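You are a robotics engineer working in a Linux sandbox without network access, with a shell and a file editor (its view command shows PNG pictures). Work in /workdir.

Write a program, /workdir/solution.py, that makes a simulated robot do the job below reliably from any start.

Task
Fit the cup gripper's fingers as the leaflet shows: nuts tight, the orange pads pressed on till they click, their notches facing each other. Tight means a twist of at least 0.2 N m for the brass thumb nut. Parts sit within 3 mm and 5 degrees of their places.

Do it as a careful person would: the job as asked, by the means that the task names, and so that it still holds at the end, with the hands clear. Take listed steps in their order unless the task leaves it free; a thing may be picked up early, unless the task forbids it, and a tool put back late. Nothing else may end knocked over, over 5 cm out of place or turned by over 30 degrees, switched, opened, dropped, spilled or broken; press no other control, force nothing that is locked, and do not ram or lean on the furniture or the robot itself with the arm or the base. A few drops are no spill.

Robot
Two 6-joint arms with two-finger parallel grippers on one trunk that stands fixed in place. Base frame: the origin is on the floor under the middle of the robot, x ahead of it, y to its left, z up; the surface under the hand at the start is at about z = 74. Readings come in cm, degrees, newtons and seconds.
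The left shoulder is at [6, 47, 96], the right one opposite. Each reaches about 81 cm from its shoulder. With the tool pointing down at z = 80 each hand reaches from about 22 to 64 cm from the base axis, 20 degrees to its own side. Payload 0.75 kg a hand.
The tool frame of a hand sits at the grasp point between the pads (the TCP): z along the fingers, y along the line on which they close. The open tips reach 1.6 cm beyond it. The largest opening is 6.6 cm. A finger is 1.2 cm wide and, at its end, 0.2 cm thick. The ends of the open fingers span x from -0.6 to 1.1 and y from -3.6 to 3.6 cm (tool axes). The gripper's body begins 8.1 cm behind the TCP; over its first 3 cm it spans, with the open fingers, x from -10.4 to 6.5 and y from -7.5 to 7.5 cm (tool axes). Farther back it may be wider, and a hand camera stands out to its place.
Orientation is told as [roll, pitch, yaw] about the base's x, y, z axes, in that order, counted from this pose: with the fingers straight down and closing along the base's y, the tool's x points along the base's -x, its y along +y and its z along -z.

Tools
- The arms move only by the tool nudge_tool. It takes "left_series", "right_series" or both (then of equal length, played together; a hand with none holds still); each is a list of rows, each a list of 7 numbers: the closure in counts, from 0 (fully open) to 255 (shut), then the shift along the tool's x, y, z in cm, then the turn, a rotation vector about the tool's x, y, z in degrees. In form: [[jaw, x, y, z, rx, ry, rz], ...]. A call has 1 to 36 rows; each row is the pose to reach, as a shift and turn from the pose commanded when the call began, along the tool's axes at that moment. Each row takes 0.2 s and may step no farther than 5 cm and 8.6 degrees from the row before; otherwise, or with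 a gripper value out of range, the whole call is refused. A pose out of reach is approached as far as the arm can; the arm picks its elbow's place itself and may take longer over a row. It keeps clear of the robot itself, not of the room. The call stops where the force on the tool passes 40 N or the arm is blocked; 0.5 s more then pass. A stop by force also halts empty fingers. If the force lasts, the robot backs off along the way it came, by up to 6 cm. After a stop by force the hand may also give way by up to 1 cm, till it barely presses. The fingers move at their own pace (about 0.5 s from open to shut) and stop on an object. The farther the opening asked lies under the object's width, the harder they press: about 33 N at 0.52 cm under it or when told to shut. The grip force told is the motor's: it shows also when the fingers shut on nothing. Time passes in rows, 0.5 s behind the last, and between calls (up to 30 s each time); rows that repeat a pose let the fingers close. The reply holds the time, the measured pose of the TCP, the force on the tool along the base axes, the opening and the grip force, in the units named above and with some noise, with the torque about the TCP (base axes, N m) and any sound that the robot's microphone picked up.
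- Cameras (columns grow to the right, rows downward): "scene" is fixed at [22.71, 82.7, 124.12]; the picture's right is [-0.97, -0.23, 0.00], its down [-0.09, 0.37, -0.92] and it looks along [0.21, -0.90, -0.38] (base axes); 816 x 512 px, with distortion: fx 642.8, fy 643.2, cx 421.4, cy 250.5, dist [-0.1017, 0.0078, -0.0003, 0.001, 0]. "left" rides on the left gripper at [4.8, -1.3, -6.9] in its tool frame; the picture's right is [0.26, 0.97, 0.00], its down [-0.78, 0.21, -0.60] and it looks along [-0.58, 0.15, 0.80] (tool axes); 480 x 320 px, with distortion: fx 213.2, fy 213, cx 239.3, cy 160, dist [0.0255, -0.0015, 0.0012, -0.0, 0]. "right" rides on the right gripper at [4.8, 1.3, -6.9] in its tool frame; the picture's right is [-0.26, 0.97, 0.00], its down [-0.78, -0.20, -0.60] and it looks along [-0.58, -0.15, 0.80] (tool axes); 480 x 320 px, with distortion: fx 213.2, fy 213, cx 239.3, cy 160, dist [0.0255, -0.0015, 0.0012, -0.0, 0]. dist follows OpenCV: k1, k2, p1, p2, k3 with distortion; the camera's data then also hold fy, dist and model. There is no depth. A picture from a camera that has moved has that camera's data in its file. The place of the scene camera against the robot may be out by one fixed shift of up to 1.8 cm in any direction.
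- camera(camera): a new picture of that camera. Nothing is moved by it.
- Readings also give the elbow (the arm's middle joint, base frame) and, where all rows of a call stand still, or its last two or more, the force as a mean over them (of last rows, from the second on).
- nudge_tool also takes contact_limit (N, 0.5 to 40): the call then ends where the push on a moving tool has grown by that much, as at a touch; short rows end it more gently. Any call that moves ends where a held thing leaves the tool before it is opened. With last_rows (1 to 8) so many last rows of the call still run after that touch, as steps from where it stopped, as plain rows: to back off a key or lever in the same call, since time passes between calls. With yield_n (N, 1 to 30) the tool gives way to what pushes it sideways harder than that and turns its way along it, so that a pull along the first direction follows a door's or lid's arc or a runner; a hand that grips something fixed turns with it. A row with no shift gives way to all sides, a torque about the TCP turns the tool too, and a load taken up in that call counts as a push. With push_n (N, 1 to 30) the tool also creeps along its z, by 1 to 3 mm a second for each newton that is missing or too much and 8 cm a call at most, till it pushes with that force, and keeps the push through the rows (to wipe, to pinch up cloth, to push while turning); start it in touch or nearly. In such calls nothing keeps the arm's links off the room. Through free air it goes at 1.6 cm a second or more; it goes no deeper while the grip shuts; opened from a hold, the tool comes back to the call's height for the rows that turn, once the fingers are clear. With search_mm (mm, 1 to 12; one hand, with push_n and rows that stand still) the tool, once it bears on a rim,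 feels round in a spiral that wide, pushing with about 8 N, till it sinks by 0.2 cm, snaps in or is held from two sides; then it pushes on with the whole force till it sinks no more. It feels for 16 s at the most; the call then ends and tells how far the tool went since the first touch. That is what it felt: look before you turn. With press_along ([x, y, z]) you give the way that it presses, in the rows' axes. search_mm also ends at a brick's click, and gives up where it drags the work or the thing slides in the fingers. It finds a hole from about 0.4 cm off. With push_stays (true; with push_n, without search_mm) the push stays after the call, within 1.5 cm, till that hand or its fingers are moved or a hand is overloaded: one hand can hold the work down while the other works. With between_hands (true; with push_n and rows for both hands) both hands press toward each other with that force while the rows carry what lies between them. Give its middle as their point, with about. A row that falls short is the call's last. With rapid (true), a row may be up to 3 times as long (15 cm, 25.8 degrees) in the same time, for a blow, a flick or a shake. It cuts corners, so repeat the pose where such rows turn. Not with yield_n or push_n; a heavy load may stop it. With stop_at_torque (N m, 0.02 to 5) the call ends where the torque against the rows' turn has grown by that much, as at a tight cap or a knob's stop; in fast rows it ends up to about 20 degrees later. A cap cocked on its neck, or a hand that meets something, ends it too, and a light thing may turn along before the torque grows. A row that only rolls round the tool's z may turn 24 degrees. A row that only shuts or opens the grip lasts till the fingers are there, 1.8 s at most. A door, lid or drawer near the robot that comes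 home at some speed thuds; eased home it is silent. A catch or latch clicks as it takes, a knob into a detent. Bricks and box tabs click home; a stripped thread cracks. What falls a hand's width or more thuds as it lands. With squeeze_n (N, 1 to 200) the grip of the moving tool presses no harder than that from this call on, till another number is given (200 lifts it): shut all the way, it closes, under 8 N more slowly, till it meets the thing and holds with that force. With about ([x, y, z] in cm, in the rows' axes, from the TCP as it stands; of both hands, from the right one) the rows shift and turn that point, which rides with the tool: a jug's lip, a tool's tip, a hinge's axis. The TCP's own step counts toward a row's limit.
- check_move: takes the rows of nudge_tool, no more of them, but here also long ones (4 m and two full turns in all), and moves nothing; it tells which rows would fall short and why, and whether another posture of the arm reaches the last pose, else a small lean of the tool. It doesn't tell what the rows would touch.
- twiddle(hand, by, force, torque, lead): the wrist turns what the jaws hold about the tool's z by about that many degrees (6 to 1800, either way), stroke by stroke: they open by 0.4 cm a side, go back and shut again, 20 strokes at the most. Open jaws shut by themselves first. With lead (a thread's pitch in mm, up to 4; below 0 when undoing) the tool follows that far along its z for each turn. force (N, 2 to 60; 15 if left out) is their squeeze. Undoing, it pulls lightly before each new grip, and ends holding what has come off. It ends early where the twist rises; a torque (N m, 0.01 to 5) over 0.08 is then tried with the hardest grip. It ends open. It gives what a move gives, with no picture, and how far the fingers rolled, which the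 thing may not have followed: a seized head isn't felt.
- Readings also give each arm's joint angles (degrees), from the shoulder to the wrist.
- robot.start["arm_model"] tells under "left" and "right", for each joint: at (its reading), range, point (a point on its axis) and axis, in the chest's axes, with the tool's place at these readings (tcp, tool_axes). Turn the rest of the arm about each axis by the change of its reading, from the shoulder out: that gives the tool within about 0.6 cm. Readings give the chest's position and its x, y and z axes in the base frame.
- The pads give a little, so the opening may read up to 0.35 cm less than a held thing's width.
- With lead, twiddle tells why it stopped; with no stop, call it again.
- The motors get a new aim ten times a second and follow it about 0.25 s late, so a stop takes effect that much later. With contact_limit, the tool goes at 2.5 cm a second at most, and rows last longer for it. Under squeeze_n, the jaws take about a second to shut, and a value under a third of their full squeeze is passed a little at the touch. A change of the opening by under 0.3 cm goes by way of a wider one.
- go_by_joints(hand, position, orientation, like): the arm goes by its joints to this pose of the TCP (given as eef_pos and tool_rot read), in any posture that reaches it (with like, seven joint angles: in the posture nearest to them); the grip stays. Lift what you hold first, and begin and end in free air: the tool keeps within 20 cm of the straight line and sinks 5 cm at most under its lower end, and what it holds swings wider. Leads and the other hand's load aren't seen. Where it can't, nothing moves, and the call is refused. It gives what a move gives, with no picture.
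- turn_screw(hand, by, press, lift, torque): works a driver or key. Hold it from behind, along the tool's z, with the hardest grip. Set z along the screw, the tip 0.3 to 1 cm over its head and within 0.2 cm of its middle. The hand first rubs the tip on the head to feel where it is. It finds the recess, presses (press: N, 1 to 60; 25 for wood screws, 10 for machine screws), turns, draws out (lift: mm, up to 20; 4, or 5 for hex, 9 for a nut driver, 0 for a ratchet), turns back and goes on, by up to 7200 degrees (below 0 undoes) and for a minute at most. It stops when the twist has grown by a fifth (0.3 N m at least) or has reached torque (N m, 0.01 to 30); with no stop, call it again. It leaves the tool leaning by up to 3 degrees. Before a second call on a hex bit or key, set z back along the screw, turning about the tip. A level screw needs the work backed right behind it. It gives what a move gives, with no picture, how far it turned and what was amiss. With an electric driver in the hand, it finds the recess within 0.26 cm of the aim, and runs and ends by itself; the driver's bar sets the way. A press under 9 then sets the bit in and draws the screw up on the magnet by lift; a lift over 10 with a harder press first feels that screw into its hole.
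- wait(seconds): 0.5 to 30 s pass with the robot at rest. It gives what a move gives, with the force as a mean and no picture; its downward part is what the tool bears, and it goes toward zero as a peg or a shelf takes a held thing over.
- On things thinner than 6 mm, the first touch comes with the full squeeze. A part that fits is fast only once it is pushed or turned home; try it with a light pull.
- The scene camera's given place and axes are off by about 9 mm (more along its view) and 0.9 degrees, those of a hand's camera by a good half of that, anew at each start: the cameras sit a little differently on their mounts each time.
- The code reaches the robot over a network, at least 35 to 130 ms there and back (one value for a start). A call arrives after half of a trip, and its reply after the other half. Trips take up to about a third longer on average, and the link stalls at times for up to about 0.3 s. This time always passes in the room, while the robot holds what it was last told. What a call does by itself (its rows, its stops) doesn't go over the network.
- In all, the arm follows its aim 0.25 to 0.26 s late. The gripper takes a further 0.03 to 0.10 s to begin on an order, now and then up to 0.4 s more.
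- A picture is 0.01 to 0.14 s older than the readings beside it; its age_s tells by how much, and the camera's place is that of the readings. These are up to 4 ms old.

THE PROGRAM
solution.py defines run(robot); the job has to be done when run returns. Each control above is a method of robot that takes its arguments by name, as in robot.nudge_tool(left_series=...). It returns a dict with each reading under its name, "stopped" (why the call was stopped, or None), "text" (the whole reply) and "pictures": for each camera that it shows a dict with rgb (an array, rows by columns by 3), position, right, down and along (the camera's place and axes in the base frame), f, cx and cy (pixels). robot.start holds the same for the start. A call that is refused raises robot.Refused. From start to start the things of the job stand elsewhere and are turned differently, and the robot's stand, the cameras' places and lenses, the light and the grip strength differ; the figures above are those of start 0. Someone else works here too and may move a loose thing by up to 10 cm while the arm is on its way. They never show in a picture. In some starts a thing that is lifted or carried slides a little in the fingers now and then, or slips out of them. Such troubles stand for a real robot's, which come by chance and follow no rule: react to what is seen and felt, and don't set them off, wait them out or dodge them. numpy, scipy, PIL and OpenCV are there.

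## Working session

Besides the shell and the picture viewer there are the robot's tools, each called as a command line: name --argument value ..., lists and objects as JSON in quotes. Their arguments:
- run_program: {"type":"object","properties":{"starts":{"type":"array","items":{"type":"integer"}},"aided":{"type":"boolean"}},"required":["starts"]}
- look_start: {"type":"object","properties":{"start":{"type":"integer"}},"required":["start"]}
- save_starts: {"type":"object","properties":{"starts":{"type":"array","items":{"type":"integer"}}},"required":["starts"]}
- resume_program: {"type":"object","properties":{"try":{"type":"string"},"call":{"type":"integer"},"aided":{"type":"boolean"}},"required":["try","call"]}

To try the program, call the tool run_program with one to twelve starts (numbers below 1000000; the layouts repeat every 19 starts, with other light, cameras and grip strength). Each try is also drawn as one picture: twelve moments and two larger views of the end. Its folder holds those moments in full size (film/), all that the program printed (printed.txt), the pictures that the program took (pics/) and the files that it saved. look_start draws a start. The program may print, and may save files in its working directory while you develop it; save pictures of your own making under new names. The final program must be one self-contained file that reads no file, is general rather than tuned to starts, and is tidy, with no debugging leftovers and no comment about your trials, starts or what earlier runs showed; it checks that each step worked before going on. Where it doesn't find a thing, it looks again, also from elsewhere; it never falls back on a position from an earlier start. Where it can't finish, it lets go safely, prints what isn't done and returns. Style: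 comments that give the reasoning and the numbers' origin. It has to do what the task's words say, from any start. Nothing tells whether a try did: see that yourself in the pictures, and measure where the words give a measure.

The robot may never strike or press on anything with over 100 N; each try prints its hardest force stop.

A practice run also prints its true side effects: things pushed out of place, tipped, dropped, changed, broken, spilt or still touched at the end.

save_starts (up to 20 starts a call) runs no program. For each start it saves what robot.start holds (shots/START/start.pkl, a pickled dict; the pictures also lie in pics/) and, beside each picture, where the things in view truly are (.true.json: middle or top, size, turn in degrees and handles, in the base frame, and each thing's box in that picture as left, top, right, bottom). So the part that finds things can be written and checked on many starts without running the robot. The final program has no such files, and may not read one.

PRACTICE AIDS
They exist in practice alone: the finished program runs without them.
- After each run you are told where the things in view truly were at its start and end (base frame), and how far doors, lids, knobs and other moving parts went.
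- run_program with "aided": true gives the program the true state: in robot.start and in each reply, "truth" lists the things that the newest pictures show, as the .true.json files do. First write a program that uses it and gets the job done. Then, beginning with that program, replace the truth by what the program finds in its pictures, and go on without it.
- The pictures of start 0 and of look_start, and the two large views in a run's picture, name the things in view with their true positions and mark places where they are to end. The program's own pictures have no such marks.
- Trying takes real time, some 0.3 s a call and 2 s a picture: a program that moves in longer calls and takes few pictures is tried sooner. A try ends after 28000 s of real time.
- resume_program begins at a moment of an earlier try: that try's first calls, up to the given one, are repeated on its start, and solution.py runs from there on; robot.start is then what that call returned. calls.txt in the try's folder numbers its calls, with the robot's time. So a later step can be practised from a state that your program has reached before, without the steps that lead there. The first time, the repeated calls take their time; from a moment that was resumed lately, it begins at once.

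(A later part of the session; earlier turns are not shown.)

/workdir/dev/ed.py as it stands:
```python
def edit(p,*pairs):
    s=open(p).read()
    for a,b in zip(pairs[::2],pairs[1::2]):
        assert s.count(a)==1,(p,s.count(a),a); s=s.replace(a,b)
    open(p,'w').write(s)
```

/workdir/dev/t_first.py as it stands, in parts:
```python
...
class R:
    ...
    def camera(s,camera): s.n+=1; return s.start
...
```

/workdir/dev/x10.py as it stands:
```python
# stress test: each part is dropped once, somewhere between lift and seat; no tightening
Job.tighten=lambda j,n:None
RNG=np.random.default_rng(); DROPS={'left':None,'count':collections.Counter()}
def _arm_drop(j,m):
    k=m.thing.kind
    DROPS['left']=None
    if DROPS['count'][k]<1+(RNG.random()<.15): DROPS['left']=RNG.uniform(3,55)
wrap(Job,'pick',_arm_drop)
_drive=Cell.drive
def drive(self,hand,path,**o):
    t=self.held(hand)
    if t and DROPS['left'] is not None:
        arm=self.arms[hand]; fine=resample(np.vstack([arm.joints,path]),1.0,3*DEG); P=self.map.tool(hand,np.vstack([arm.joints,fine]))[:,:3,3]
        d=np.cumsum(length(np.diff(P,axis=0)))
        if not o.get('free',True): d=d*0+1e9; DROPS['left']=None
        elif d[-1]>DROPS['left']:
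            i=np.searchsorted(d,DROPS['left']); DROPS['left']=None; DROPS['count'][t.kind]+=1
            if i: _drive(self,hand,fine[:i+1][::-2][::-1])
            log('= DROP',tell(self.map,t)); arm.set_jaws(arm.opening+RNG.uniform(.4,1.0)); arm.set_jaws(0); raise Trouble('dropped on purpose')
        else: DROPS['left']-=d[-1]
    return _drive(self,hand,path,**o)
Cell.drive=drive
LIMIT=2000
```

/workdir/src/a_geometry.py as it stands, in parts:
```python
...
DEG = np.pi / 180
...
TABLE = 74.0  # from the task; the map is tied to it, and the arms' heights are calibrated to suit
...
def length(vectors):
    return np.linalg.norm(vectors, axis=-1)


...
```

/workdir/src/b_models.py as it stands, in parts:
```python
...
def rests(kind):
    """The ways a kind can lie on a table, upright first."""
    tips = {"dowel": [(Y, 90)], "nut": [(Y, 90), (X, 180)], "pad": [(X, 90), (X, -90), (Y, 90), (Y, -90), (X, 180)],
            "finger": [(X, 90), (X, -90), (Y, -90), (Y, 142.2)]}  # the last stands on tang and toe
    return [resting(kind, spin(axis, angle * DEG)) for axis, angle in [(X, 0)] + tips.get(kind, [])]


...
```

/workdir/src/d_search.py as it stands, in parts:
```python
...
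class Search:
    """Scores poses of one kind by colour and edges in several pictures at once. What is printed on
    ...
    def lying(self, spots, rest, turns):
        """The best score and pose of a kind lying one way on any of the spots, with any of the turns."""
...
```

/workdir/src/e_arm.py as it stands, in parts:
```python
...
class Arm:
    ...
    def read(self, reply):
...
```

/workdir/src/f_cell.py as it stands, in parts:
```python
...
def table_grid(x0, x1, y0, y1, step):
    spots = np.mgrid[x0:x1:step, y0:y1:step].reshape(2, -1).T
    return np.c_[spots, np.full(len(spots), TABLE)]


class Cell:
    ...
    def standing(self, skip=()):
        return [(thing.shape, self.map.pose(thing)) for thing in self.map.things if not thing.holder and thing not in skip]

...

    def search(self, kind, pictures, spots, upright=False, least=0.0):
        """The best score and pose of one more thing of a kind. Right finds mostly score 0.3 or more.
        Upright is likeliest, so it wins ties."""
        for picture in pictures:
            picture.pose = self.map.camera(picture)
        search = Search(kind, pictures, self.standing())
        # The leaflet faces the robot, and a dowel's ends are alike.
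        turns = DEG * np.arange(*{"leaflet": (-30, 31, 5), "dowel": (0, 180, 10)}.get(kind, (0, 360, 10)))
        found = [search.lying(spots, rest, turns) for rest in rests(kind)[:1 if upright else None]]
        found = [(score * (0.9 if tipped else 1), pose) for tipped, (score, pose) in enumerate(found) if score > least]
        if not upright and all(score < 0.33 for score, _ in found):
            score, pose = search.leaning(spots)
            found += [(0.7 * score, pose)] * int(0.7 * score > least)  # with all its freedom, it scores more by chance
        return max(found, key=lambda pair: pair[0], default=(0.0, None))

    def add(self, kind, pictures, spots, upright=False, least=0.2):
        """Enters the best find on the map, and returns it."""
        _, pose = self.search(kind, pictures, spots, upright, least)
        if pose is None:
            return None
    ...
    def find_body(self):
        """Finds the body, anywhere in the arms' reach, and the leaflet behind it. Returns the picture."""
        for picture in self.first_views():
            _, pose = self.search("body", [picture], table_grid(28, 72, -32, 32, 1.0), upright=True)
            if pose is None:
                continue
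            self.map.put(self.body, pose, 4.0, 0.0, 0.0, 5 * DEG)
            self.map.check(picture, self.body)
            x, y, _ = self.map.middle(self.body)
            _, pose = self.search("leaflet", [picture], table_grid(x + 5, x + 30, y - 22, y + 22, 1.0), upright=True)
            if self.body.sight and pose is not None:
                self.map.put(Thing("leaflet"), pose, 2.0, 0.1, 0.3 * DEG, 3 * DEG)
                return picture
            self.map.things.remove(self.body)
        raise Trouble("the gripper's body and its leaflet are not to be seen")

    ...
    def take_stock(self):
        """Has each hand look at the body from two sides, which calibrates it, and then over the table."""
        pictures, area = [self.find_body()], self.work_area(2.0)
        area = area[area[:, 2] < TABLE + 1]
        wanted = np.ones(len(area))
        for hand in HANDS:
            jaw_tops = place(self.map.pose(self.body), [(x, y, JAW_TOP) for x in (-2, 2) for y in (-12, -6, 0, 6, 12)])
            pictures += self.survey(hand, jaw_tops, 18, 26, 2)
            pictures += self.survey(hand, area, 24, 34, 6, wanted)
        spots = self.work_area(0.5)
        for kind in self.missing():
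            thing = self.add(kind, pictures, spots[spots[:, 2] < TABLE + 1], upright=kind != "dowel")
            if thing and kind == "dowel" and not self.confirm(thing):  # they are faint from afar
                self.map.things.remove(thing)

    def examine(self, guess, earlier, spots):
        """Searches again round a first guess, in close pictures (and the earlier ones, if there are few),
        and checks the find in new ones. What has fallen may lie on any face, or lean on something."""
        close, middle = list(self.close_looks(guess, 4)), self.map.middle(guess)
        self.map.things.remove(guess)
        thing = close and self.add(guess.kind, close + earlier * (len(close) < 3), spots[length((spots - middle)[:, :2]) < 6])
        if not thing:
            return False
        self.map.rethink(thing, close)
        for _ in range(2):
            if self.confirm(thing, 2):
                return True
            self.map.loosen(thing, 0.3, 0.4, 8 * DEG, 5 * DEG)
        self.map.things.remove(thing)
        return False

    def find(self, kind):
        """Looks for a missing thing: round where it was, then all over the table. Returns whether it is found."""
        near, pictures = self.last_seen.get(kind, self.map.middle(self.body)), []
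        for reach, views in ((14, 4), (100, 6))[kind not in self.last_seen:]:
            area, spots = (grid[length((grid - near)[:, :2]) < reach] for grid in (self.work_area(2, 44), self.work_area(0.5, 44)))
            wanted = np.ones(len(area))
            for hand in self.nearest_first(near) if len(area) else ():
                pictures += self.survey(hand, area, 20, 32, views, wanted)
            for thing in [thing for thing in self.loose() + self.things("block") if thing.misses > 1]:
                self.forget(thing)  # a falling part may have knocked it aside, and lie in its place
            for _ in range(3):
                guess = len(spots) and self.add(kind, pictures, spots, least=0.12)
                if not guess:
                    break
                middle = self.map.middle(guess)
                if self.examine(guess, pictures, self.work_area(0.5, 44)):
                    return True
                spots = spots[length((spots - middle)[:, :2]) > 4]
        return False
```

```bash
cd /workdir; cat dev/ed.py; cat dev/t_first.py; cat dev/t_up1.py; cat dev/t_up6.py; ls /tmp/sv_* | head -40; ls shots | wc -l; cat dev/unused.py; cat dev/none.py
```

```text
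def edit(p,*pairs):
    s=open(p).read()
    for a,b in zip(pairs[::2],pairs[1::2]):
        assert s.count(a)==1,(p,s.count(a),a); s=s.replace(a,b)
    open(p,'w').write(s)
import sys,pickle,os,json,glob,copy,time,numpy as np
exec(compile(open('/workdir/solution.py').read(),'solution.py','exec'))
np.set_printoptions(precision=1,suppress=True)
class R:
    class Refused(Exception): pass
    def __init__(s,st,blank):
        s.start=copy.deepcopy(st); s.n=0
        for c in blank: s.start['pictures'][c]['rgb']=s.start['pictures'][c]['rgb']*0+np.uint8([60,80,70])
    def camera(s,camera): s.n+=1; return s.start
    def nudge_tool(s,**k): return s.start
for d in sorted(glob.glob('/workdir/shots/*'),key=lambda d:int(d.split('/')[-1]))[:3]:
    st=pickle.load(open(d+'/start.pkl','rb')); out=[]
    for blank in ([],['scene']):
        r=R(st,blank); c=Cell(r)
        try: p=c.find_body(); out.append('%s %s %s'%(p.camera,c.map.middle(c.body),c.map.middle(c.things('leaflet')[0])))
        except Trouble as t: out.append('NONE')
    print(d.split('/')[-1],*out,sep=' | ',flush=True)
run(R(st,['scene','left','right']))
exec(open('/workdir/dev/lib.py').read())
def load(f):
    d=pickle.load(open(f,'rb')); pics=[]
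    for cam,raw,pose,op,mp in d['pics']:
        p=Picture(cam,raw); p.pose=pose; p.rgb=np.array(raw['rgb']); p.robot_parts=[] if cam=='scene' else [(jaws(op),mp)]; pics.append(p)
    return d,pics,[(SHAPES[k],M) for k,M in d['others']]
if __name__=='__main__' and sys.argv[0].endswith('t_up1.py'):
    rows=[]
    for f in sorted(glob.glob('/tmp/sv_03*.pkl'))[::2]:
        d,pics,known=load(f); S=Search('dowel',pics,known); row=[]
        for mid,up in d['dowels']:
            r=[]
            for p,back,depth,tint in S.views:
                pt=place(back,[mid+2.2*UP]); at,seen=S.sights(p,depth,pt)
                if seen[0]>0 and up>.9:
                    u,v=p.project(pt)[0]; c=cv2.getRectSubPix(np.uint8(p.rgb),(36,36),(float(u),float(v))); r.append(cv2.resize(c,None,fx=3,fy=3,interpolation=cv2.INTER_CUBIC)[...,::-1])
            r=(r+[np.zeros((108,108,3),np.uint8)]*7)[:7]; row+=r
        rows.append(np.hstack((row+[np.zeros((108,108,3),np.uint8)]*14)[:14]))
    cv2.imwrite('/tmp/m.png',np.vstack(rows[:12]))
# all recorded searches: best of lying and leaning, against the truth
exec(open('/workdir/dev/t_up1.py').read().split("if __name__")[0])
seen=set(); fs=[]
for f in sorted(glob.glob('/workdir/runs/*/search_*.pkl')):
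    d=pickle.load(open(f,'rb')); k=d['kind']
    if len(d['spots'])>5000 or not len(d['spots']): continue
    kn=[place(M,[SHAPES[k].middle])[0] for kk,M in d['others'] if kk==k]
    true=[(np.array(x['centre']),x['tilt']) for x in d['truth'] or [] if all(length(np.subtract(x['centre'],q))>1.5 for q in kn) and length((d['spots']-x['centre'])[:,:2]).min()<1]
    key=(f.split('/')[3],k,len(d['spots'])>1000,tuple(int(t[0][0]/3) for t in true))
    if key not in seen: seen.add(key); fs.append((f,true))
for f,true in fs[int(sys.argv[1])::2]:
    d,pics,known=load(f); k=d['kind']; t0=time.process_time(); S=Search(k,pics,known)
    r=[S.lying(d['spots'],rest,np.arange(0,180 if k=='dowel' else 360,10)*DEG) for rest in rests(k)]; b=max(((s*(.9 if i else 1),M) for i,(s,M) in enumerate(r)),key=lambda x:x[0])
    def tag(s,M):
        if M is None: return '-'
        t=np.degrees(np.arccos(M[2,2].clip(-1,1))); return '%.2f%s%.0f'%(s,'T' if any(length(place(M,[SHAPES[k].middle])[0]-m)<1.3 for m,u in true) else 'x',t)
    o=tag(*b)
    if b[0]<.33: s,M=S.leaning(d['spots']); o+=' ~'+tag(.7*s,M)
    print(f.replace('/workdir/runs/0','')[:-4].replace('start','').replace('search_',''),k[0],len(pics),[u for m,u in true],o,'%.0fs'%(time.process_time()-t0),flush=True)
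/tmp/sv_026_start20.pkl
/tmp/sv_026_start22.pkl
/tmp/sv_026_start24.pkl
/tmp/sv_026_start25.pkl
/tmp/sv_026_start28.pkl
/tmp/sv_026_start32.pkl
/tmp/sv_026_start35.pkl
/tmp/sv_026_start37.pkl
/tmp/sv_027_start43.pkl
/tmp/sv_027_start48.pkl
/tmp/sv_027_start54.pkl
/tmp/sv_027_start55.pkl
/tmp/sv_028_start39.pkl
/tmp/sv_028_start41.pkl
/tmp/sv_028_start44.pkl
/tmp/sv_028_start47.pkl
/tmp/sv_028_start50.pkl
/tmp/sv_028_start51.pkl
/tmp/sv_028_start52.pkl
/tmp/sv_028_start56.pkl
/tmp/sv_029_start41.pkl
/tmp/sv_029_start47.pkl
/tmp/sv_029_start51.pkl
/tmp/sv_030_start57.pkl
/tmp/sv_030_start59.pkl
/tmp/sv_030_start60.pkl
/tmp/sv_030_start61.pkl
/tmp/sv_030_start64.pkl
/tmp/sv_030_start65.pkl
/tmp/sv_030_start67.pkl
/tmp/sv_030_start68.pkl
/tmp/sv_030_start72.pkl
/tmp/sv_030_start73.pkl
/tmp/sv_032_start1008.pkl
/tmp/sv_032_start74.pkl
/tmp/sv_032_start75.pkl
/tmp/sv_032_start76.pkl
/tmp/sv_032_start77.pkl
/tmp/sv_032_start78.pkl
/tmp/sv_032_start79.pkl
19
import ast,sys,collections
src=open('/workdir/solution.py').read(); t=ast.parse(src)
loads=collections.Counter(); attrs=collections.Counter(); defs=[]
for n in ast.walk(t):
    if isinstance(n,ast.Name) and isinstance(n.ctx,ast.Load): loads[n.id]+=1
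    if isinstance(n,ast.Attribute) and isinstance(n.ctx,ast.Load): attrs[n.attr]+=1
for n in ast.walk(t):
    if isinstance(n,(ast.FunctionDef,ast.ClassDef)):
        if not loads[n.name] and not attrs[n.name] and not n.name.startswith('__'): print('unused def',n.name)
    if isinstance(n,(ast.Import,ast.ImportFrom)):
        for a in n.names:
            if not loads[a.asname or a.name]: print('unused import',a.name)
    if isinstance(n,ast.Attribute) and isinstance(n.ctx,ast.Store) and not attrs[n.attr]: print('unused attr',n.attr,n.lineno)
    if isinstance(n,ast.Name) and isinstance(n.ctx,ast.Store) and not loads[n.id] and not attrs[n.id] and n.id!='_': print('unused name',n.id,n.lineno)
    if isinstance(n,ast.FunctionDef):
        L={m.id for m in ast.walk(n) if isinstance(m,ast.Name) and isinstance(m.ctx,ast.Load)}
        for m in ast.walk(n):
            if isinstance(m,ast.Name) and isinstance(m.ctx,ast.Store) and m.id not in L and m.id!='_': print('local',n.name,m.id,m.lineno)
        for a in n.args.args:
            if a.arg not in L and a.arg!='self': print('arg',n.name,a.arg)
print('longest',sorted(map(len,src.split('\n')))[-8:], sum(len(l)>130 for l in src.split('\n')))
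```

```bash
cd /workdir; cat src/a_geometry.py src/b_models.py
```

```text
"""Fits a cup gripper's dowels, fingers, thumb nuts and pads in the leaflet's order.

The joints are soft and their readings are degrees off, so the program calibrates itself as it
goes: it fits edge models of all things to its pictures, and one Kalman filter holds the things'
poses together with the errors of arms and cameras. Grips and ways are planned on that map, and
each step is checked in a new picture. Units are cm and radians; poses are 4x4 frames.
"""
import collections
import functools
import itertools

import cv2
import numpy as np
from scipy.spatial import ConvexHull, cKDTree
from scipy.spatial.transform import Rotation

DEG = np.pi / 180
X, Y, Z = 0, 1, 2
UP = np.array([0.0, 0.0, 1.0])
TABLE = 74.0  # from the task; the map is tied to it, and the arms' heights are calibrated to suit


# ------------------------------------------------------------------------------------- geometry

def shift(x=0.0, y=0.0, z=0.0):
    """Translations; like spin, it takes arrays and then returns a stack of frames."""
    pose = np.zeros(np.broadcast(x, y, z).shape + (4, 4)) + np.eye(4)
    pose[..., 0, 3], pose[..., 1, 3], pose[..., 2, 3] = x, y, z
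    return pose


def spin(axis, angle):
    pose = np.zeros(np.shape(angle) + (4, 4)) + np.eye(4)
    j, k = (axis + 1) % 3, (axis + 2) % 3
    pose[..., j, j] = pose[..., k, k] = np.cos(angle)
    pose[..., k, j], pose[..., j, k] = np.sin(angle), -np.sin(angle)
    return pose


def invert(pose):
    back = np.zeros(pose.shape) + np.eye(4)
    back[..., :3, :3] = np.swapaxes(pose[..., :3, :3], -1, -2)
    back[..., :3, 3:] = -back[..., :3, :3] @ pose[..., :3, 3:]
    return back


def rotate(pose, vectors):
    return np.asarray(vectors, float) @ np.swapaxes(pose[..., :3, :3], -1, -2)


def place(pose, points):
    """Points (n, 3) taken through a frame, or through each frame of a stack."""
    return rotate(pose, points) + pose[..., None, :3, 3]


def twist(six):
    """The frame of a shift and a rotation vector."""
    six = np.asarray(six, float)
    pose = shift(six[..., 0], six[..., 1], six[..., 2])
    pose[..., :3, :3] = Rotation.from_rotvec(six[..., 3:]).as_matrix()
    return pose


def untwist(pose):
    return np.concatenate([pose[..., :3, 3], Rotation.from_matrix(pose[..., :3, :3]).as_rotvec()], -1)


def adjoint(pose):
    """Turns a small twist in the frame's axes into the same motion in its parent's axes."""
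    out = np.kron(np.eye(2), pose[:3, :3])
    out[:3, 3:] = np.cross(pose[:3, 3], pose[:3, :3].T).T
    return out


def length(vectors):
    return np.linalg.norm(vectors, axis=-1)


def unit(vectors):
    return vectors / (length(vectors)[..., None] + 1e-12)


def spaced(a, b, step):
    """Points from a to b, both included, at most a step apart."""
    a, b = np.asarray(a, float), np.asarray(b, float)
    return np.linspace(a, b, int(np.ceil(length(b - a) / step)) + 1)


def rectangle(x0, x1, y0, y1, z):
    return [(x0, y0, z), (x1, y0, z), (x1, y1, z), (x0, y1, z)]


def circle(x, y, z, radius, count):
    angle = np.arange(count) * 2 * np.pi / count
    return np.c_[x + radius * np.cos(angle), y + radius * np.sin(angle), np.full(count, z)]


class Shape:
    """A thing as convex solids, for clearance and hiding, and as the edges that a camera sees."""

    def __init__(self):
        self.planes, self.corners, self.barrels = [], [], []
        self.wire = np.zeros((0, 3))  # points along the solids' edges
        self.ends, self.edge_ids = np.zeros((0, 2, 3)), np.zeros(0, int)

    def solid(self, bottom, top):
        """The hull of two outlines with as many corners each."""
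        corners = np.array([*bottom, *top], float)
        self.corners.append(corners)
        self.planes.append(np.unique(ConvexHull(corners).equations.round(5), axis=0))
        wire = [spaced(a, b, 0.6) for a, b in self.sides(bottom, top)]
        self.wire = np.unique(np.vstack([self.wire, *wire]).round(3), axis=0)
        return self

    @staticmethod
    def sides(bottom, top):
        return [*zip(bottom, np.roll(bottom, 1, 0)), *zip(top, np.roll(top, 1, 0)), *zip(bottom, top)]

    def curve(self, points):
        """One edge, kept as short pieces."""
        self.ends = np.vstack([self.ends, np.stack([points[:-1], points[1:]], 1)])
        self.edge_ids = np.r_[self.edge_ids, np.full(len(points) - 1, len(self.edge_ids))]
        return self

    def lines(self, pairs):
        for a, b in pairs:
            self.curve(spaced(a, b, max(0.12, length(np.subtract(b, a)) / 60))[1:-1])
        return self

    def ring(self, x, y, z, radius):
        points = circle(x, y, z, radius, max(20, int(40 * radius)))
        return self.curve(np.vstack([points, points[:1]]))

    def box(self, x0, x1, y0, y1, z0, z1, edges=True):
        bottom, top = rectangle(x0, x1, y0, y1, z0), rectangle(x0, x1, y0, y1, z1)
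        return self.solid(bottom, top).lines(self.sides(bottom, top) if edges else [])

    def barrel(self, x, y, z0, z1, radius, edges=True):
        if edges:
            self.barrels.append((x, y, z0, z1, radius))
        return self.solid(circle(x, y, z0, radius, 12), circle(x, y, z1, radius, 12))

    def middle(self):
        return (self.wire.min(0) + self.wire.max(0)) / 2

    def radius(self):
        return length(self.wire - self.middle).max()

    def lowest(self, poses):
        return place(poses, np.vstack(self.corners))[..., 2].min(-1)

    def distance(self, points):
        """How far points lie outside (a little less near corners); negative inside."""
        columns = np.reshape(points, (-1, 3)).T
        gaps = np.min([(p[:, :3] @ columns + p[:, 3:]).max(0) for p in self.planes], axis=0)
        return gaps.reshape(np.shape(points)[:-1])

    def nearest(self, poses, points):
        """The least distance of points taken through each of the poses; a few at a time, to spare memory."""
        return np.concatenate([self.distance(place(few, points)).min(1) for few in np.array_split(poses, len(poses) // 16 + 1)])

    def entry(self, eye, rays, grow=0.0):
        """The multiple of each ray at which it first enters the shape; infinite for a miss."""
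        first = np.full(len(rays), np.inf)
        for planes in self.planes:
            slope = planes[:, :3] @ rays.T + 1e-12
            t = (grow - planes[:, :3] @ eye - planes[:, 3])[:, None] / slope
            enter, leave = np.where(slope < 0, t, 0).max(0), np.where(slope > 0, t, np.inf).min(0)
            first = np.where(enter < leave, np.minimum(first, enter), first)
        return first

    def hides(self, eye, points, grow=-0.02, short=0.05):
        """Whether the shape, grown a little, stands before the points by more than short."""
        return self.entry(eye, points - eye, grow) < 1 - short / length(points - eye)

    def outline(self, eye, pitch):
        """Points, directions and numbers of the edges seen from eye, about pitch (an angle) apart."""
        ends, ids = [self.ends], [self.edge_ids]
        for x, y, z0, z1, radius in self.barrels:
            bearing = np.arctan2(eye[1] - y, eye[0] - x)
            graze = np.arccos(radius / max(radius, np.hypot(eye[0] - x, eye[1] - y)))
            for angle in (bearing - graze, bearing + graze):
                side = (x + radius * np.cos(angle), y + radius * np.sin(angle))
                points = spaced((*side, z0 + 0.1), (*side, z1 - 0.1), 0.12)
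                ids.append(np.full(len(points) - 1, sum(map(len, ends))))
                ends.append(np.stack([points[:-1], points[1:]], 1))
        ends, ids = np.vstack(ends), np.concatenate(ids)
        steps = np.cumsum(length(unit(ends[:, 1] - eye) - unit(ends[:, 0] - eye))) // pitch
        keep = np.flatnonzero(np.diff(steps, prepend=0))
        keep = keep[~self.hides(eye, ends[keep].mean(1))] if self.planes else keep
        return ends[keep].mean(1), unit(ends[keep, 1] - ends[keep, 0]), ids[keep]


def clearance(shape, poses, other, other_pose, enough=4.0):
    """The gap between a shape at each of the poses and another one, counted up to enough."""
    between = invert(other_pose) @ poses
    gap = np.full(len(poses), enough)
    near = other.distance(place(between, [shape.middle]))[:, 0] < shape.radius + enough
    if near.any():
        gap[near] = np.minimum(other.nearest(between[near], shape.wire), shape.nearest(invert(between[near]), other.wire))
    return np.minimum(gap, enough)


# ---------------------------------------------------------------------------- models of the things
# All sizes were measured by fitting these models to close pictures from many sides. Each origin
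# is the middle of the underside, with z up.

JAW_TOP, HOLE_Y, STUD_Y, STUD_TOP = 9.95, 6.2, 11.0, 13.3  # the body; its rail runs along y
HOLE_DEPTH = 1.55
FOOT, POST_X, POST_TOP, FINGER_TOP = 1.15, -4.17, 6.53, 8.0  # the finger; its post is at -x
DOWEL_HOLE_X, STUD_HOLE_X = -1.57, 3.23
DOWEL_LENGTH, NUT_HEIGHT, PAD_HEIGHT = 4.4, 1.6, 3.0
SOCKET_X = 0.4  # in the pad's underside, behind its middle


def body_shape():
    shape = Shape().box(-5.5, 5.5, -8.0, 8.0, 0.0, 0.6).barrel(0, 0, 0.6, 3.3, 4.2, edges=False)
    shape.box(-3.53, 3.53, -5.89, 5.89, 3.3, 6.43).box(-2.73, 2.73, -13.13, 13.13, 6.43, 8.4)
    for side in (1, -1):
        shape.box(-1.79, 1.79, side * 2.42, side * 12.69, 8.4, JAW_TOP)
        shape.ring(0, side * HOLE_Y, JAW_TOP, 0.63).barrel(0, side * STUD_Y, JAW_TOP, STUD_TOP, 0.38)
    return shape


def finger_shape():
    profile = [(-4.85, 0), (4.85, 0), (4.85, FOOT), (-3.49, FOOT), (-3.49, POST_TOP), (-4.85, POST_TOP)]
    shape = Shape().lines(Shape.sides(*[[(x, y, z) for x, z in profile] for y in (-1.6, 1.6)]))
    shape.box(-4.85, 4.85, -1.6, 1.6, 0, FOOT, edges=False)
    shape.box(-4.85, -3.49, -1.6, 1.6, 0, POST_TOP, edges=False)
    shape.box(-4.55, -3.77, -1.0, 1.0, POST_TOP, 7.73)  # the tang, up to its chamfer
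    shape.solid(rectangle(-4.55, -3.77, -1.0, 1.0, 7.73), rectangle(-4.35, -3.97, -0.8, 0.8, FINGER_TOP))
    return shape.ring(DOWEL_HOLE_X, 0, FOOT, 0.63).ring(STUD_HOLE_X, 0, FOOT, 0.47)


def pad_shape():
    """The notch is at -x. Only the socket tells the underside from the top."""
    half = [(-0.61, 0), (-1.5, 1.41), (-1.5, 1.7), (1.5, 1.7)]
    profile = half + [(x, -y) for x, y in half[:0:-1]]
    socket = rectangle(SOCKET_X - 0.44, SOCKET_X + 0.44, -1.06, 1.06, 0)
    shape = Shape().lines(Shape.sides(*[[(x, y, z) for x, y in profile] for z in (0, PAD_HEIGHT)]))
    shape.lines(zip(socket, np.roll(socket, 1, 0)))
    for side in (1, -1):
        shape.solid(*[[(x, side * y, z) for x, y in half + [(1.5, 0)]] for z in (0, PAD_HEIGHT)])
    return shape


def nut_shape():
    """A knurled wheel on a serrated collar."""
    shape = Shape().barrel(0, 0, 0.4, NUT_HEIGHT, 1.33).barrel(0, 0, 0, 0.4, 1.15, edges=False)
    for z, radius in ((NUT_HEIGHT, 1.32), (NUT_HEIGHT, 0.5), (0.4, 1.32), (0, 1.16), (0, 0.5)):
        shape.ring(0, 0, z, radius)
    return shape


def dowel_shape():
    """Chamfered at both ends. Its flat top is what shows best, since its sides mirror all round them."""
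    shape = Shape().barrel(0, 0, 0.14, DOWEL_LENGTH - 0.14, 0.59).ring(0, 0, 0.14, 0.59)
    for end, rim in ((0, 0.14), (DOWEL_LENGTH, DOWEL_LENGTH - 0.14)):
        shape.solid(circle(0, 0, end, 0.45, 12), circle(0, 0, rim, 0.59, 12)).ring(0, 0, end, 0.45)
    return shape


def block_shape():
    return Shape().box(-5.0, 5.0, -2.2, 2.2, 0, 2.2).ring(-2.8, 0, 2.2, 0.69).ring(2.8, 0, 2.2, 0.69)


def leaflet_shape():
    """A board that leans back along x from its foot, with the room of its stand behind it."""
    face = [(0, -21.08, 0.3), (0, 21.08, 0.3), (14.93, 21.08, 26.5), (14.93, -21.08, 26.5)]
    shape = Shape().lines(zip(face, np.roll(face, 1, 0)))
    return shape.solid(face, [(15.2, y, z) for _, y, z in face])


SHAPES = {"body": body_shape(), "leaflet": leaflet_shape(), "block": block_shape(), "finger": finger_shape(),
          "pad": pad_shape(), "nut": nut_shape(), "dowel": dowel_shape()}
ROUND = ("dowel", "nut")  # alike from all sides

# Points well inside each kind, where its colour must show from any side.
CORES = {"body": [(0, 0, 5)] + [(0, y, 8.4) for y in (-11, -7, -3, 3, 7, 11)],
         "leaflet": [(x, y, 1.76 * x) for x in (3, 9) for y in (0, -19, 19)],
         "block": [(x, y, 1.1) for x in (0, -4, 4) for y in (0, -1.2, 1.2)],
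         "finger": [(x, 0, 0.6) for x in (0.8, -3.5, 4.2)] + [(POST_X, 0, z) for z in (2.5, 4.2, 6)],
         "pad": [(0.4, y, z) for y in (0, -1, 1) for z in (1.5, 0.6, 2.4)],
         "nut": [(0.8, 0, 0.8), (-0.8, 0, 0.8), (0, 0.8, 0.8), (0, -0.8, 0.8)],
         "dowel": [(0, 0, z) for z in (2.2, 0.6, 1.4, 3.0, 3.8)]}


def resting(kind, turn):
    """A kind turned like the given frame on a table at height 0, with its first core over the origin."""
    turn = shift(*-turn[:3, 3]) @ turn
    return shift(*-place(turn, CORES[kind])[0, :2], -SHAPES[kind].lowest(turn) * (turn[2, 2] < 1)) @ turn


def rests(kind):
    """The ways a kind can lie on a table, upright first."""
    tips = {"dowel": [(Y, 90)], "nut": [(Y, 90), (X, 180)], "pad": [(X, 90), (X, -90), (Y, 90), (Y, -90), (X, 180)],
            "finger": [(X, 90), (X, -90), (Y, -90), (Y, 142.2)]}  # the last stands on tang and toe
    return [resting(kind, spin(axis, angle * DEG)) for axis, angle in [(X, 0)] + tips.get(kind, [])]


def lookalikes(kind, pose):
    """The poses that fill about the same room: a pad is nearly a cube, a nut nearly a cylinder."""
    shape, turns = SHAPES[kind], {"pad": Rotation.create_group("O"), "nut": Rotation.create_group("C2", "X")}
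    if kind not in turns:
        return pose[None]
    poses = pose @ shift(*shape.middle) @ twist(np.pad(turns[kind].as_rotvec(), ((0, 0), (3, 0)))) @ shift(*-shape.middle)
    return shift(z=shape.lowest(pose) - shape.lowest(poses)) @ poses


# The robot's hand in the tool frame. A finger's tip is 0.97 wide, with its middle 0.29 off the TCP.
TIP_Z, TIP_X, FULL_OPENING = 1.63, 0.29, 6.6
EMPTY = 0.3  # shut jaws read 0; on the thinnest pinch they read 0.5 or more
PAD_Z = 1.0  # the middle of what the fingertips hold, along the tool


@functools.lru_cache(None)
def jaws_shape(opening):
    shape, gap = Shape(), opening / 2
    for side in (1, -1):
        tip = rectangle(-0.2, 0.77, side * (gap - 0.02), side * (gap + 0.24), TIP_Z)
        waist = rectangle(-2.22, 2.1, side * (gap + 0.55), side * (gap + 2.65), -4.0)
        root = rectangle(-2.3, 2.2, side * (gap + 0.55), side * (gap + 2.9), -8.1)
        shape.solid(tip, waist).solid(waist, root)
    return shape


def palm_shape(camera_y):
    """Slide, hand camera, housing with its bracket, and wrist; the task gives the outer bounds."""
    shape = Shape()
    for box in ((-2.2, 2.2, -7.5, 7.5, -10.5, -8.1), (4.3, 6.5, camera_y - 1.1, camera_y + 1.1, -8.9, -6.7),
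                (-10.4, -5.5, -2.3, 2.3, -14.2, -9.5), (-5.5, 2.4, -2.0, 2.0, -14.5, -10.5), (-3.0, 3.0, -3.0, 3.0, -23.0, -14.5)):
        shape.box(*box, edges=False)
    return shape


def open_jaws_outline():
    """The three edges of each open finger that its own camera sees against the background."""
    shape, gap = Shape(), FULL_OPENING / 2
    near, far = np.array([0.771, gap - 0.017, TIP_Z]), np.array([-0.194, gap - 0.017, TIP_Z])
    edges = ((near, far, 0.85), (far, np.array([-2.223, gap + 0.546, -4.0]), 0.9),
             (near + (0, 0.255, 0), np.array([1.709, gap + 2.216, -3.0]), 0.75))
    for a, b, part in edges:
        for side in (1, -1):
            shape.lines([(a * (1, side, 1), (a + part * (b - a)) * (1, side, 1))])
    return shape


PALMS, OPEN_JAWS = {"left": palm_shape(-1.3), "right": palm_shape(1.3)}, open_jaws_outline()
# The robot keeps its hands out of its own stand: a slab, and a pedestal under each shoulder. These
# are the bounds that check_move gives, with 1.7 cm added for the error of the readings.
STAND = Shape().box(-20, 19.2, -70, 70, 60, 84.6, edges=False)
for _y in (47, -47):
    STAND.barrel(6, _y, 80, 95, 12, edges=False)
# The room of the benches to either side, in the body's frame: trays and loose parts, leaflet, work.
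NEIGHBOURS = Shape()
for _y, (_x, _near, _top) in itertools.product((1, -1), ((-40, 47, 8), (6, 52, 27), (-40, 70, 25))):
    NEIGHBOURS.box(_x, 40, _y * _near, _y * 120, -10, _top, edges=False)


def jaws(opening):
    return jaws_shape(round(float(opening) * 20) / 20)


# ---------------------------------------------------------------------------- the arms' geometry
# Link lengths as in robot.start["arm_model"]. The six moving joints are counted alike for both
# arms: swing, shoulder, elbow, forearm roll, wrist bend and tool roll.

UPPER_ARM, FOREARM, HAND = (5.96, 0.0, 30.0), 30.0, 19.975
# Some degrees inside the joints' ranges, and clear of the stretched elbow and straight wrist.
JOINT_LOW = np.array([-170, -100, 30, -165, 12, -168]) * DEG
JOINT_HIGH = np.array([170, 67, 170, 165, 122, 168]) * DEG
SLACK = np.array([3, 2, 10, 5, 6, 6]) * DEG  # how much of that margin a move may use, though no plan does


def links(joints):
    """The frames at the six joints and of the tool, counted from the shoulder."""
    q = np.moveaxis(np.asarray(joints), -1, 0)
    steps = (spin(Z, q[0]), spin(Y, q[1]), shift(*UPPER_ARM) @ spin(Y, q[2]),
             shift(z=FOREARM) @ spin(Z, q[3]), spin(Y, q[4]), spin(Z, q[5]), shift(z=HAND))
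    return list(itertools.accumulate(steps, np.matmul))


def joints_for(tool):
    """The inverse of links, elbow up. Out of reach the elbow comes out stretched."""
    wrist = tool[..., :3, 3] - HAND * tool[..., :3, 2]
    span, upper, crook = length(wrist), length(UPPER_ARM), np.arctan2(UPPER_ARM[0], UPPER_ARM[2])
    swing = np.arctan2(wrist[..., 1], wrist[..., 0])
    rise = np.arccos(np.clip((upper ** 2 + span ** 2 - FOREARM ** 2) / (2 * upper * span), -1, 1))
    shoulder = np.arccos(wrist[..., 2] / span) - rise - crook
    elbow = np.arccos(np.clip((span ** 2 - upper ** 2 - FOREARM ** 2) / (2 * upper * FOREARM), -1, 1)) + crook
    rest = invert(spin(Z, swing) @ spin(Y, shoulder + elbow)) @ tool
    return np.stack([swing, shoulder, elbow, np.arctan2(rest[..., 1, 2], rest[..., 0, 2]),
                     np.arccos(rest[..., 2, 2].clip(-1, 1)), np.arctan2(rest[..., 2, 1], -rest[..., 2, 0])], -1)


def joint_twists(joints):
    """Columns: the twist, at the shoulder, of a turn of each joint."""
    frames = links(joints)
    return np.array([adjoint(frame)[:, 3 + axis] for frame, axis in zip(frames, (Z, Y, Y, Z, Y, Z))]).T


def within_reach(joints, slack=0):
    return ((joints > JOINT_LOW - slack) & (joints < JOINT_HIGH + slack)).all(-1)


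def tool_reading(reply, hand):
    pose = shift(*reply[hand + "_eef_pos"])
    pose[:3, :3] = Rotation.from_euler("xyz", reply[hand + "_tool_rot"], degrees=True).as_matrix()
    return pose @ spin(Y, np.pi)
```

```bash
cd /workdir; grep -n "search\b\|\.add\b\|def add\|Cell.search\|upright" dev/hooks.py dev/x10.py; python3 - <<'E'
exec(open('dev/ed.py').read())
edit('src/f_cell.py',
'''    def search(self, kind, pictures, spots, upright=False, least=0.0):
        """The best score and pose of one more thing of a kind. Right finds mostly score 0.3 or more.
        Upright is likeliest, so it wins ties."""
        for picture in pictures:
            picture.pose = self.map.camera(picture)
        search = Search(kind, pictures, self.standing())
        # The leaflet faces the robot, and a dowel's ends are alike.
        turns = DEG * np.arange(*{"leaflet": (-30, 31, 5), "dowel": (0, 180, 10)}.get(kind, (0, 360, 10)))
        found = [search.lying(spots, rest, turns) for rest in rests(kind)[:1 if upright else None]]
        found = [(score * (0.9 if tipped else 1), pose) for tipped, (score, pose) in enumerate(found) if score > least]
        if not upright and all(score < 0.33 for score, _ in found):
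            score, pose = search.leaning(spots)
            found += [(0.7 * score, pose)] * int(0.7 * score > least)  # with all its freedom, it scores more by chance
        return max(found, key=lambda pair: pair[0], default=(0.0, None))

    def add(self, kind, pictures, spots, upright=False, least=0.2):
        """Enters the best find on the map, and returns it."""
        _, pose = self.search(kind, pictures, spots, upright, least)
''',
'''    def search(self, kind, pictures, spots, fallen=False, least=0.0):
        """The likeliest pose of one more thing of a kind, or None. Right finds mostly score 0.3 or more.
        Things stand upright unless they have fallen; only a dowel may lie from the start."""
        for picture in pictures:
            picture.pose = self.map.camera(picture)
        search = Search(kind, pictures, self.standing())
        # The leaflet faces the robot, and a dowel's ends are alike.
        turns = DEG * np.arange(*{"leaflet": (-30, 31, 5), "dowel": (0, 180, 10)}.get(kind, (0, 360, 10)))
        found = [search.lying(spots, rest, turns) for rest in rests(kind)[:None if fallen or kind == "dowel" else 1]]
        found = [(score * (0.9 if tipped else 1), pose) for tipped, (score, pose) in enumerate(found) if score > least]
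        best, pose = max(found, key=lambda pair: pair[0], default=(least, None))  # upright wins ties
        if fallen and best < 0.33:
            score, leaning = search.leaning(spots)
            if 0.7 * score > best:  # with all its freedom, it scores more by chance
                return leaning
        return pose

    def add(self, kind, pictures, spots, fallen, least=0.2):
        """Enters the best find on the map, and returns it."""
        pose = self.search(kind, pictures, spots, fallen, least)
''',
'''_, pose = self.search("body", [picture], table_grid(28, 72, -32, 32, 1.0), upright=True)''',
'''pose = self.search("body", [picture], table_grid(28, 72, -32, 32, 1.0))''',
'''_, pose = self.search("leaflet", [picture], table_grid(x + 5, x + 30, y - 22, y + 22, 1.0), upright=True)''',
'''pose = self.search("leaflet", [picture], table_grid(x + 5, x + 30, y - 22, y + 22, 1.0))''',
'''spots[spots[:, 2] < TABLE + 1], upright=kind != "dowel")''','''spots[spots[:, 2] < TABLE + 1], fallen=False)''',
'''        thing = close and self.add(guess.kind, close + earlier * (len(close) < 3), spots[length((spots - middle)[:, :2]) < 6])
''','''        pictures = close + earlier if len(close) < 3 else close
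        thing = close and self.add(guess.kind, pictures, spots[length((spots - middle)[:, :2]) < 6], fallen=True)
''',
'''self.add(kind, pictures, spots, least=0.12)''','''self.add(kind, pictures, spots, fallen=True, least=0.12)''')
E
cat dev/hooks.py
```

```text
dev/hooks.py:84:    log('  search',k,'%.2f'%r[0],None if r[1] is None else (place(r[1],[SHAPES[k].middle])[0],r[1][2,:3]))
dev/hooks.py:86:wrap(Cell,'search',None,_searched)


# ======== development hooks (not in the final program)
import pickle, time, traceback, sys, json, warnings, builtins
warnings.filterwarnings('ignore','Gimbal')
np.set_printoptions(suppress=True,linewidth=220,precision=2)
LIMIT=2200; CPU=800; LOG=open('log.txt','w'); REC=[]; FITS=[]; T0=time.time(); NOW={'t':0,'n':0,'truth':{}}
def log(*a):
    builtins.print('[%d %.0f]'%(NOW['n'],NOW['t']),*a,file=LOG,flush=True)
def print(*a):
    log('!!',*a)
    if sys.exc_info()[0]: log('!! at',' < '.join(f.name for f in traceback.extract_tb(sys.exc_info()[2])[::-1]))
    builtins.print(*a)
class Spy:
    def __init__(s,r): s.r=r; s.start=r.start; s.Refused=r.Refused; NOW['truth']=r.start.get('truth')
    def __getattr__(s,name):
        def call(**kw):
            o=getattr(s.r,name)(**kw); NOW['n']+=1; NOW['t']=o.get('time_s',NOW['t'])
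            if NOW['t']>LIMIT or time.process_time()>CPU: raise SystemExit('time limit')
            if o.get('truth'):
                NOW['truth']=o['truth']
                for nm in {x['name'] for x in o['truth']}:
                    L=[x for x in o['truth'] if x['name']==nm]
                    if len(L)>1: SEEN[nm]=L
            REC.append((name,kw,{k:v for k,v in o.items() if k!='pictures'}))
            extra=[l for l in o['text'].split('\n') if l and not l.startswith(('time_s','left_','right_','chest','left joints','right joints','truth'))]
            if name!='camera':
                h=kw.get('hand') or ('left' if 'left_series' in kw else 'right')
                log('  ',name[:5],h[0],len(kw.get(h+'_series',[])),{k[:5]:v for k,v in kw.items() if 'series' not in k and k!='hand'} or '',o.get(h+'_eef_pos'),'F',o.get(h+'_ft_force'),'M',o.get(h+'_moment'),'w',o.get(h+'_grip_width'),*extra,*([o['stopped']] if o['stopped'] and not any(o['stopped'] in e for e in extra) else []))
            elif o.get('heard'): log('   heard',o['heard'])
            return o
        return call
def dots(im,uv,col,s):
    for u in uv: cv2.circle(im,(int(round((u[0]+.5)*s*4-2)),int(round((u[1]+.5)*s*4-2))),3,col,-1,cv2.LINE_AA,2)
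_fit=Map.fit
def _logfit(self,p,t,*a,**k):
    f=_fit(self,p,t,*a,**k); f.kind=(t.kind.upper() if t is self.target else t.kind) if t else 'jaws'; FITS.append(f); return f
Map.fit=_logfit
_study=Map.study
def _logstudy(self,camera,*a,**k):
    NOW['pic']=a[0]; NOW['opening']=a[1] if len(a)>1 else None
    FITS.clear(); p=_study(self,camera,*a,**k); s=2; p.raw=a[0]; p.opening=NOW['opening']
    log('  pic',camera[0],' '.join('%s:%d/%.2f/%.1f/%.1f'%(f.kind[:2],f.count,f.match,f.blur,f.surprise) for f in FITS if f.match and (f.kind.isupper() or f.kind=='body' or not f.good)))
    im=cv2.resize(np.uint8(p.raw['rgb'])[...,::-1],None,fx=s,fy=s,interpolation=cv2.INTER_CUBIC)
    for f in FITS:
        if f.match and f.kind!='jaws': dots(im,f.pixels[f.hits],(0,255,0),s); dots(im,f.pixels[~f.hits],(0,0,255),s)
    cv2.imwrite('fit_%03d_%s.jpg'%(NOW['n'],camera),im); return p
Map.study=_logstudy
def deg(R): return np.degrees(Rotation.from_matrix(R[:3,:3]).as_euler('xyz'))
NAMES={'dowel':'steel dowel','finger':'gripper finger','nut':'brass thumb nut','pad':'finger pad','block':'dowel block'}
def tell(m,t):
    c=m.middle(t); tr=[x for x in NOW['truth'] or [] if x['name']==NAMES.get(t.kind)]; x=min(tr,key=lambda x:length(c-x['centre'])) if tr else None
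    return '%s %s %s %s'%(t.kind,t.holder or '',c,deg(m.pose(t)).round(1))+(' TRUE %s %s %s'%(x['centre'],x['yaw'],x['tilt']) if x and length(c-x['centre'])<5 else '')
def show(m):
    for t in m.things: log('   ',tell(m,t))
class Pk(pickle.Pickler):
    def persistent_id(s,o):
        if isinstance(o,Spy): return ('robot',)
        if isinstance(o,type) and globals().get(o.__name__) is o: return ('g',o.__name__)
        if isinstance(o,Shape): return next((('s',k) for k,v in SHAPES.items() if v is o),None)
        if isinstance(o,np.ndarray) and o.size>100000: return ('none',)
def load_job(path,robot):
    class U(pickle.Unpickler):
        def persistent_load(s,p): return robot if p[0]=='robot' else globals()[p[1]] if p[0]=='g' else SHAPES[p[1]] if p[0]=='s' else None
    NOW['n'],job=U(open(path,'rb')).load(); return job
def wrap(cls,name,before=None,after=None):
    f=getattr(cls,name)
    def g(self,*a,**k):
        if before: before(self,*a,**k)
        r=f(self,*a,**k)
        if after: after(self,r,*a,**k)
        return r
    setattr(cls,name,g)
def _lean(T): return np.degrees(np.arccos(-T[2,2].clip(-1,1)))
def _save(j,kind): Pk(open('state_%03d.pkl'%NOW['n'],'wb')).dump((NOW['n'],j)); log('== advance',kind,'cpu %.0f'%time.process_time())
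wrap(Job,'advance',_save)
wrap(Cell,'take_stock',None,lambda c,r:show(c.map))
wrap(Cell,'find',lambda c,k:log('= find',k),lambda c,r,k:log('= found',tell(c.map,c.things(k)[-1])) if r else log('= notfound',k,[(x['centre'],x['yaw'],x['tilt']) for x in SEEN.get(NAMES[k],[])]))
wrap(Cell,'forget',lambda c,t:log('= forget',tell(c.map,t)))
wrap(Map,'rethink',None,lambda m,r,t,*a:r and log('= rethink',tell(m,t)))
SEEN={}
wrap(Cell,'confirm',None,lambda c,r,t,*a:log('= confirm',r,tell(c.map,t)))
def _searched(c,r,k,pics,spots,*a,**kw):
    log('  search',k,'%.2f'%r[0],None if r[1] is None else (place(r[1],[SHAPES[k].middle])[0],r[1][2,:3]))
    if NOW['n']>40: pickle.dump(dict(kind=k,pics=[(p.camera,p.raw,p.pose,p.opening,p.robot_parts[0][1]) for p in pics],spots=spots,others=[(o.kind,c.map.pose(o)) for o in c.map.things],truth=SEEN.get(NAMES[k]),now=NOW['truth']),open('search_%03d.pkl'%NOW['n'],'wb'))
wrap(Cell,'search',None,_searched)
wrap(Job,'pick',lambda j,m:log('= pick',m.hand,tell(j.map,m.thing),'cost %.1f'%m.cost,'pinch',m.point,m.width,'lean %.0f'%_lean(j.map.pose(m.thing)@m.twin@m.hold),'skew %.0f'%(length(m.squaring)/DEG),'station',None if m.stations is None else m.stations[0,:3,3]))
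wrap(Job,'still_held',None,lambda j,r,t:log('    held',tell(j.map,t),'in hand',place(j.map.frames[t],[t.shape.middle])[0],j.map.frames[t][:3,2]))
wrap(Job,'insert',lambda j,t,s:log('= insert',t.kind,j.seat(t.kind,s)[:3,3]),lambda j,r,t,s:log('= inserted',tell(j.map,t),np.array(j.offset(t,j.seat(t.kind,s)))*[1,1,1/DEG]))
wrap(Job,'set_down',lambda j,t,*s:log('= set_down',t.kind),lambda j,r,t,*s:log('= set',tell(j.map,t)))
wrap(Job,'slide_home',lambda j,t,g,e:log('    slide from',np.array(j.offset(t,g()))*[1,1,1/DEG]),lambda j,r,t,g,e:log('    slid to',np.array(j.offset(t,g()))*[1,1,1/DEG]))
wrap(Job,'tighten',lambda j,t:log('= tighten',tell(j.map,t)),lambda j,r,t:log('= tightened',tell(j.map,t),j.offset(t,j.seat('nut',t.side))[1]))
wrap(Planner,'swing',None,lambda p,r,*a:log('= swing',r[0],'lean %.0f'%_lean(r[1][0]),len(r[1])*7.5))
wrap(Job,'stroke',None,lambda j,r,n,h,T,tq,fast:log('    stroke',tq,r[0],'%.0f deg'%(r[1]*360),[(t['centre'][2],t['yaw']) for t in NOW['truth'] or [] if 'nut' in t['name'] and length(j.map.middle(n)-t['centre'])<4]))
wrap(Job,'inspect',None,lambda j,r,t,s,*a:log('= inspect',r,tell(j.map,t),np.array(j.offset(t,j.seat(t.kind,s)))*[1,1,1/DEG]))
DUMP=[]
_chk=Map.check
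def chk(self,p,t):
    if t is self.target and p.camera!='scene':
        e,eff=self.in_view(p,t); back=invert(self.camera(p))
        DUMP.append(dict(n=NOW['n'],rgb=NOW['pic'],kind=t.kind,held=t.holder,expected=e,spread=eff@self.spread@eff.T,mount=self.frames[p.camera,'mount'],opening=NOW['opening'],others=[(o.kind,back@self.pose(o)) for o in self.things if o is not t],truth=NOW['truth'],camera=self.camera(p)))
    _chk(self,p,t)
RESUME=None
_run=run
def run(robot):
    robot=Spy(robot)
    try:
        if RESUME:
            job=load_job(RESUME,robot); Cell.take_stock=lambda c:None; Job.__init__=lambda j,r:vars(j).update(vars(job))
        _run(robot)
    except BaseException: log(traceback.format_exc()); builtins.print(traceback.format_exc()[-300:])
    finally: pickle.dump(REC,open('rec.pkl','wb')); log('real %.0f s cpu %.0f s mem %d'%(time.time()-T0,time.process_time(),__import__('resource').getrusage(0).ru_maxrss//1024))
```

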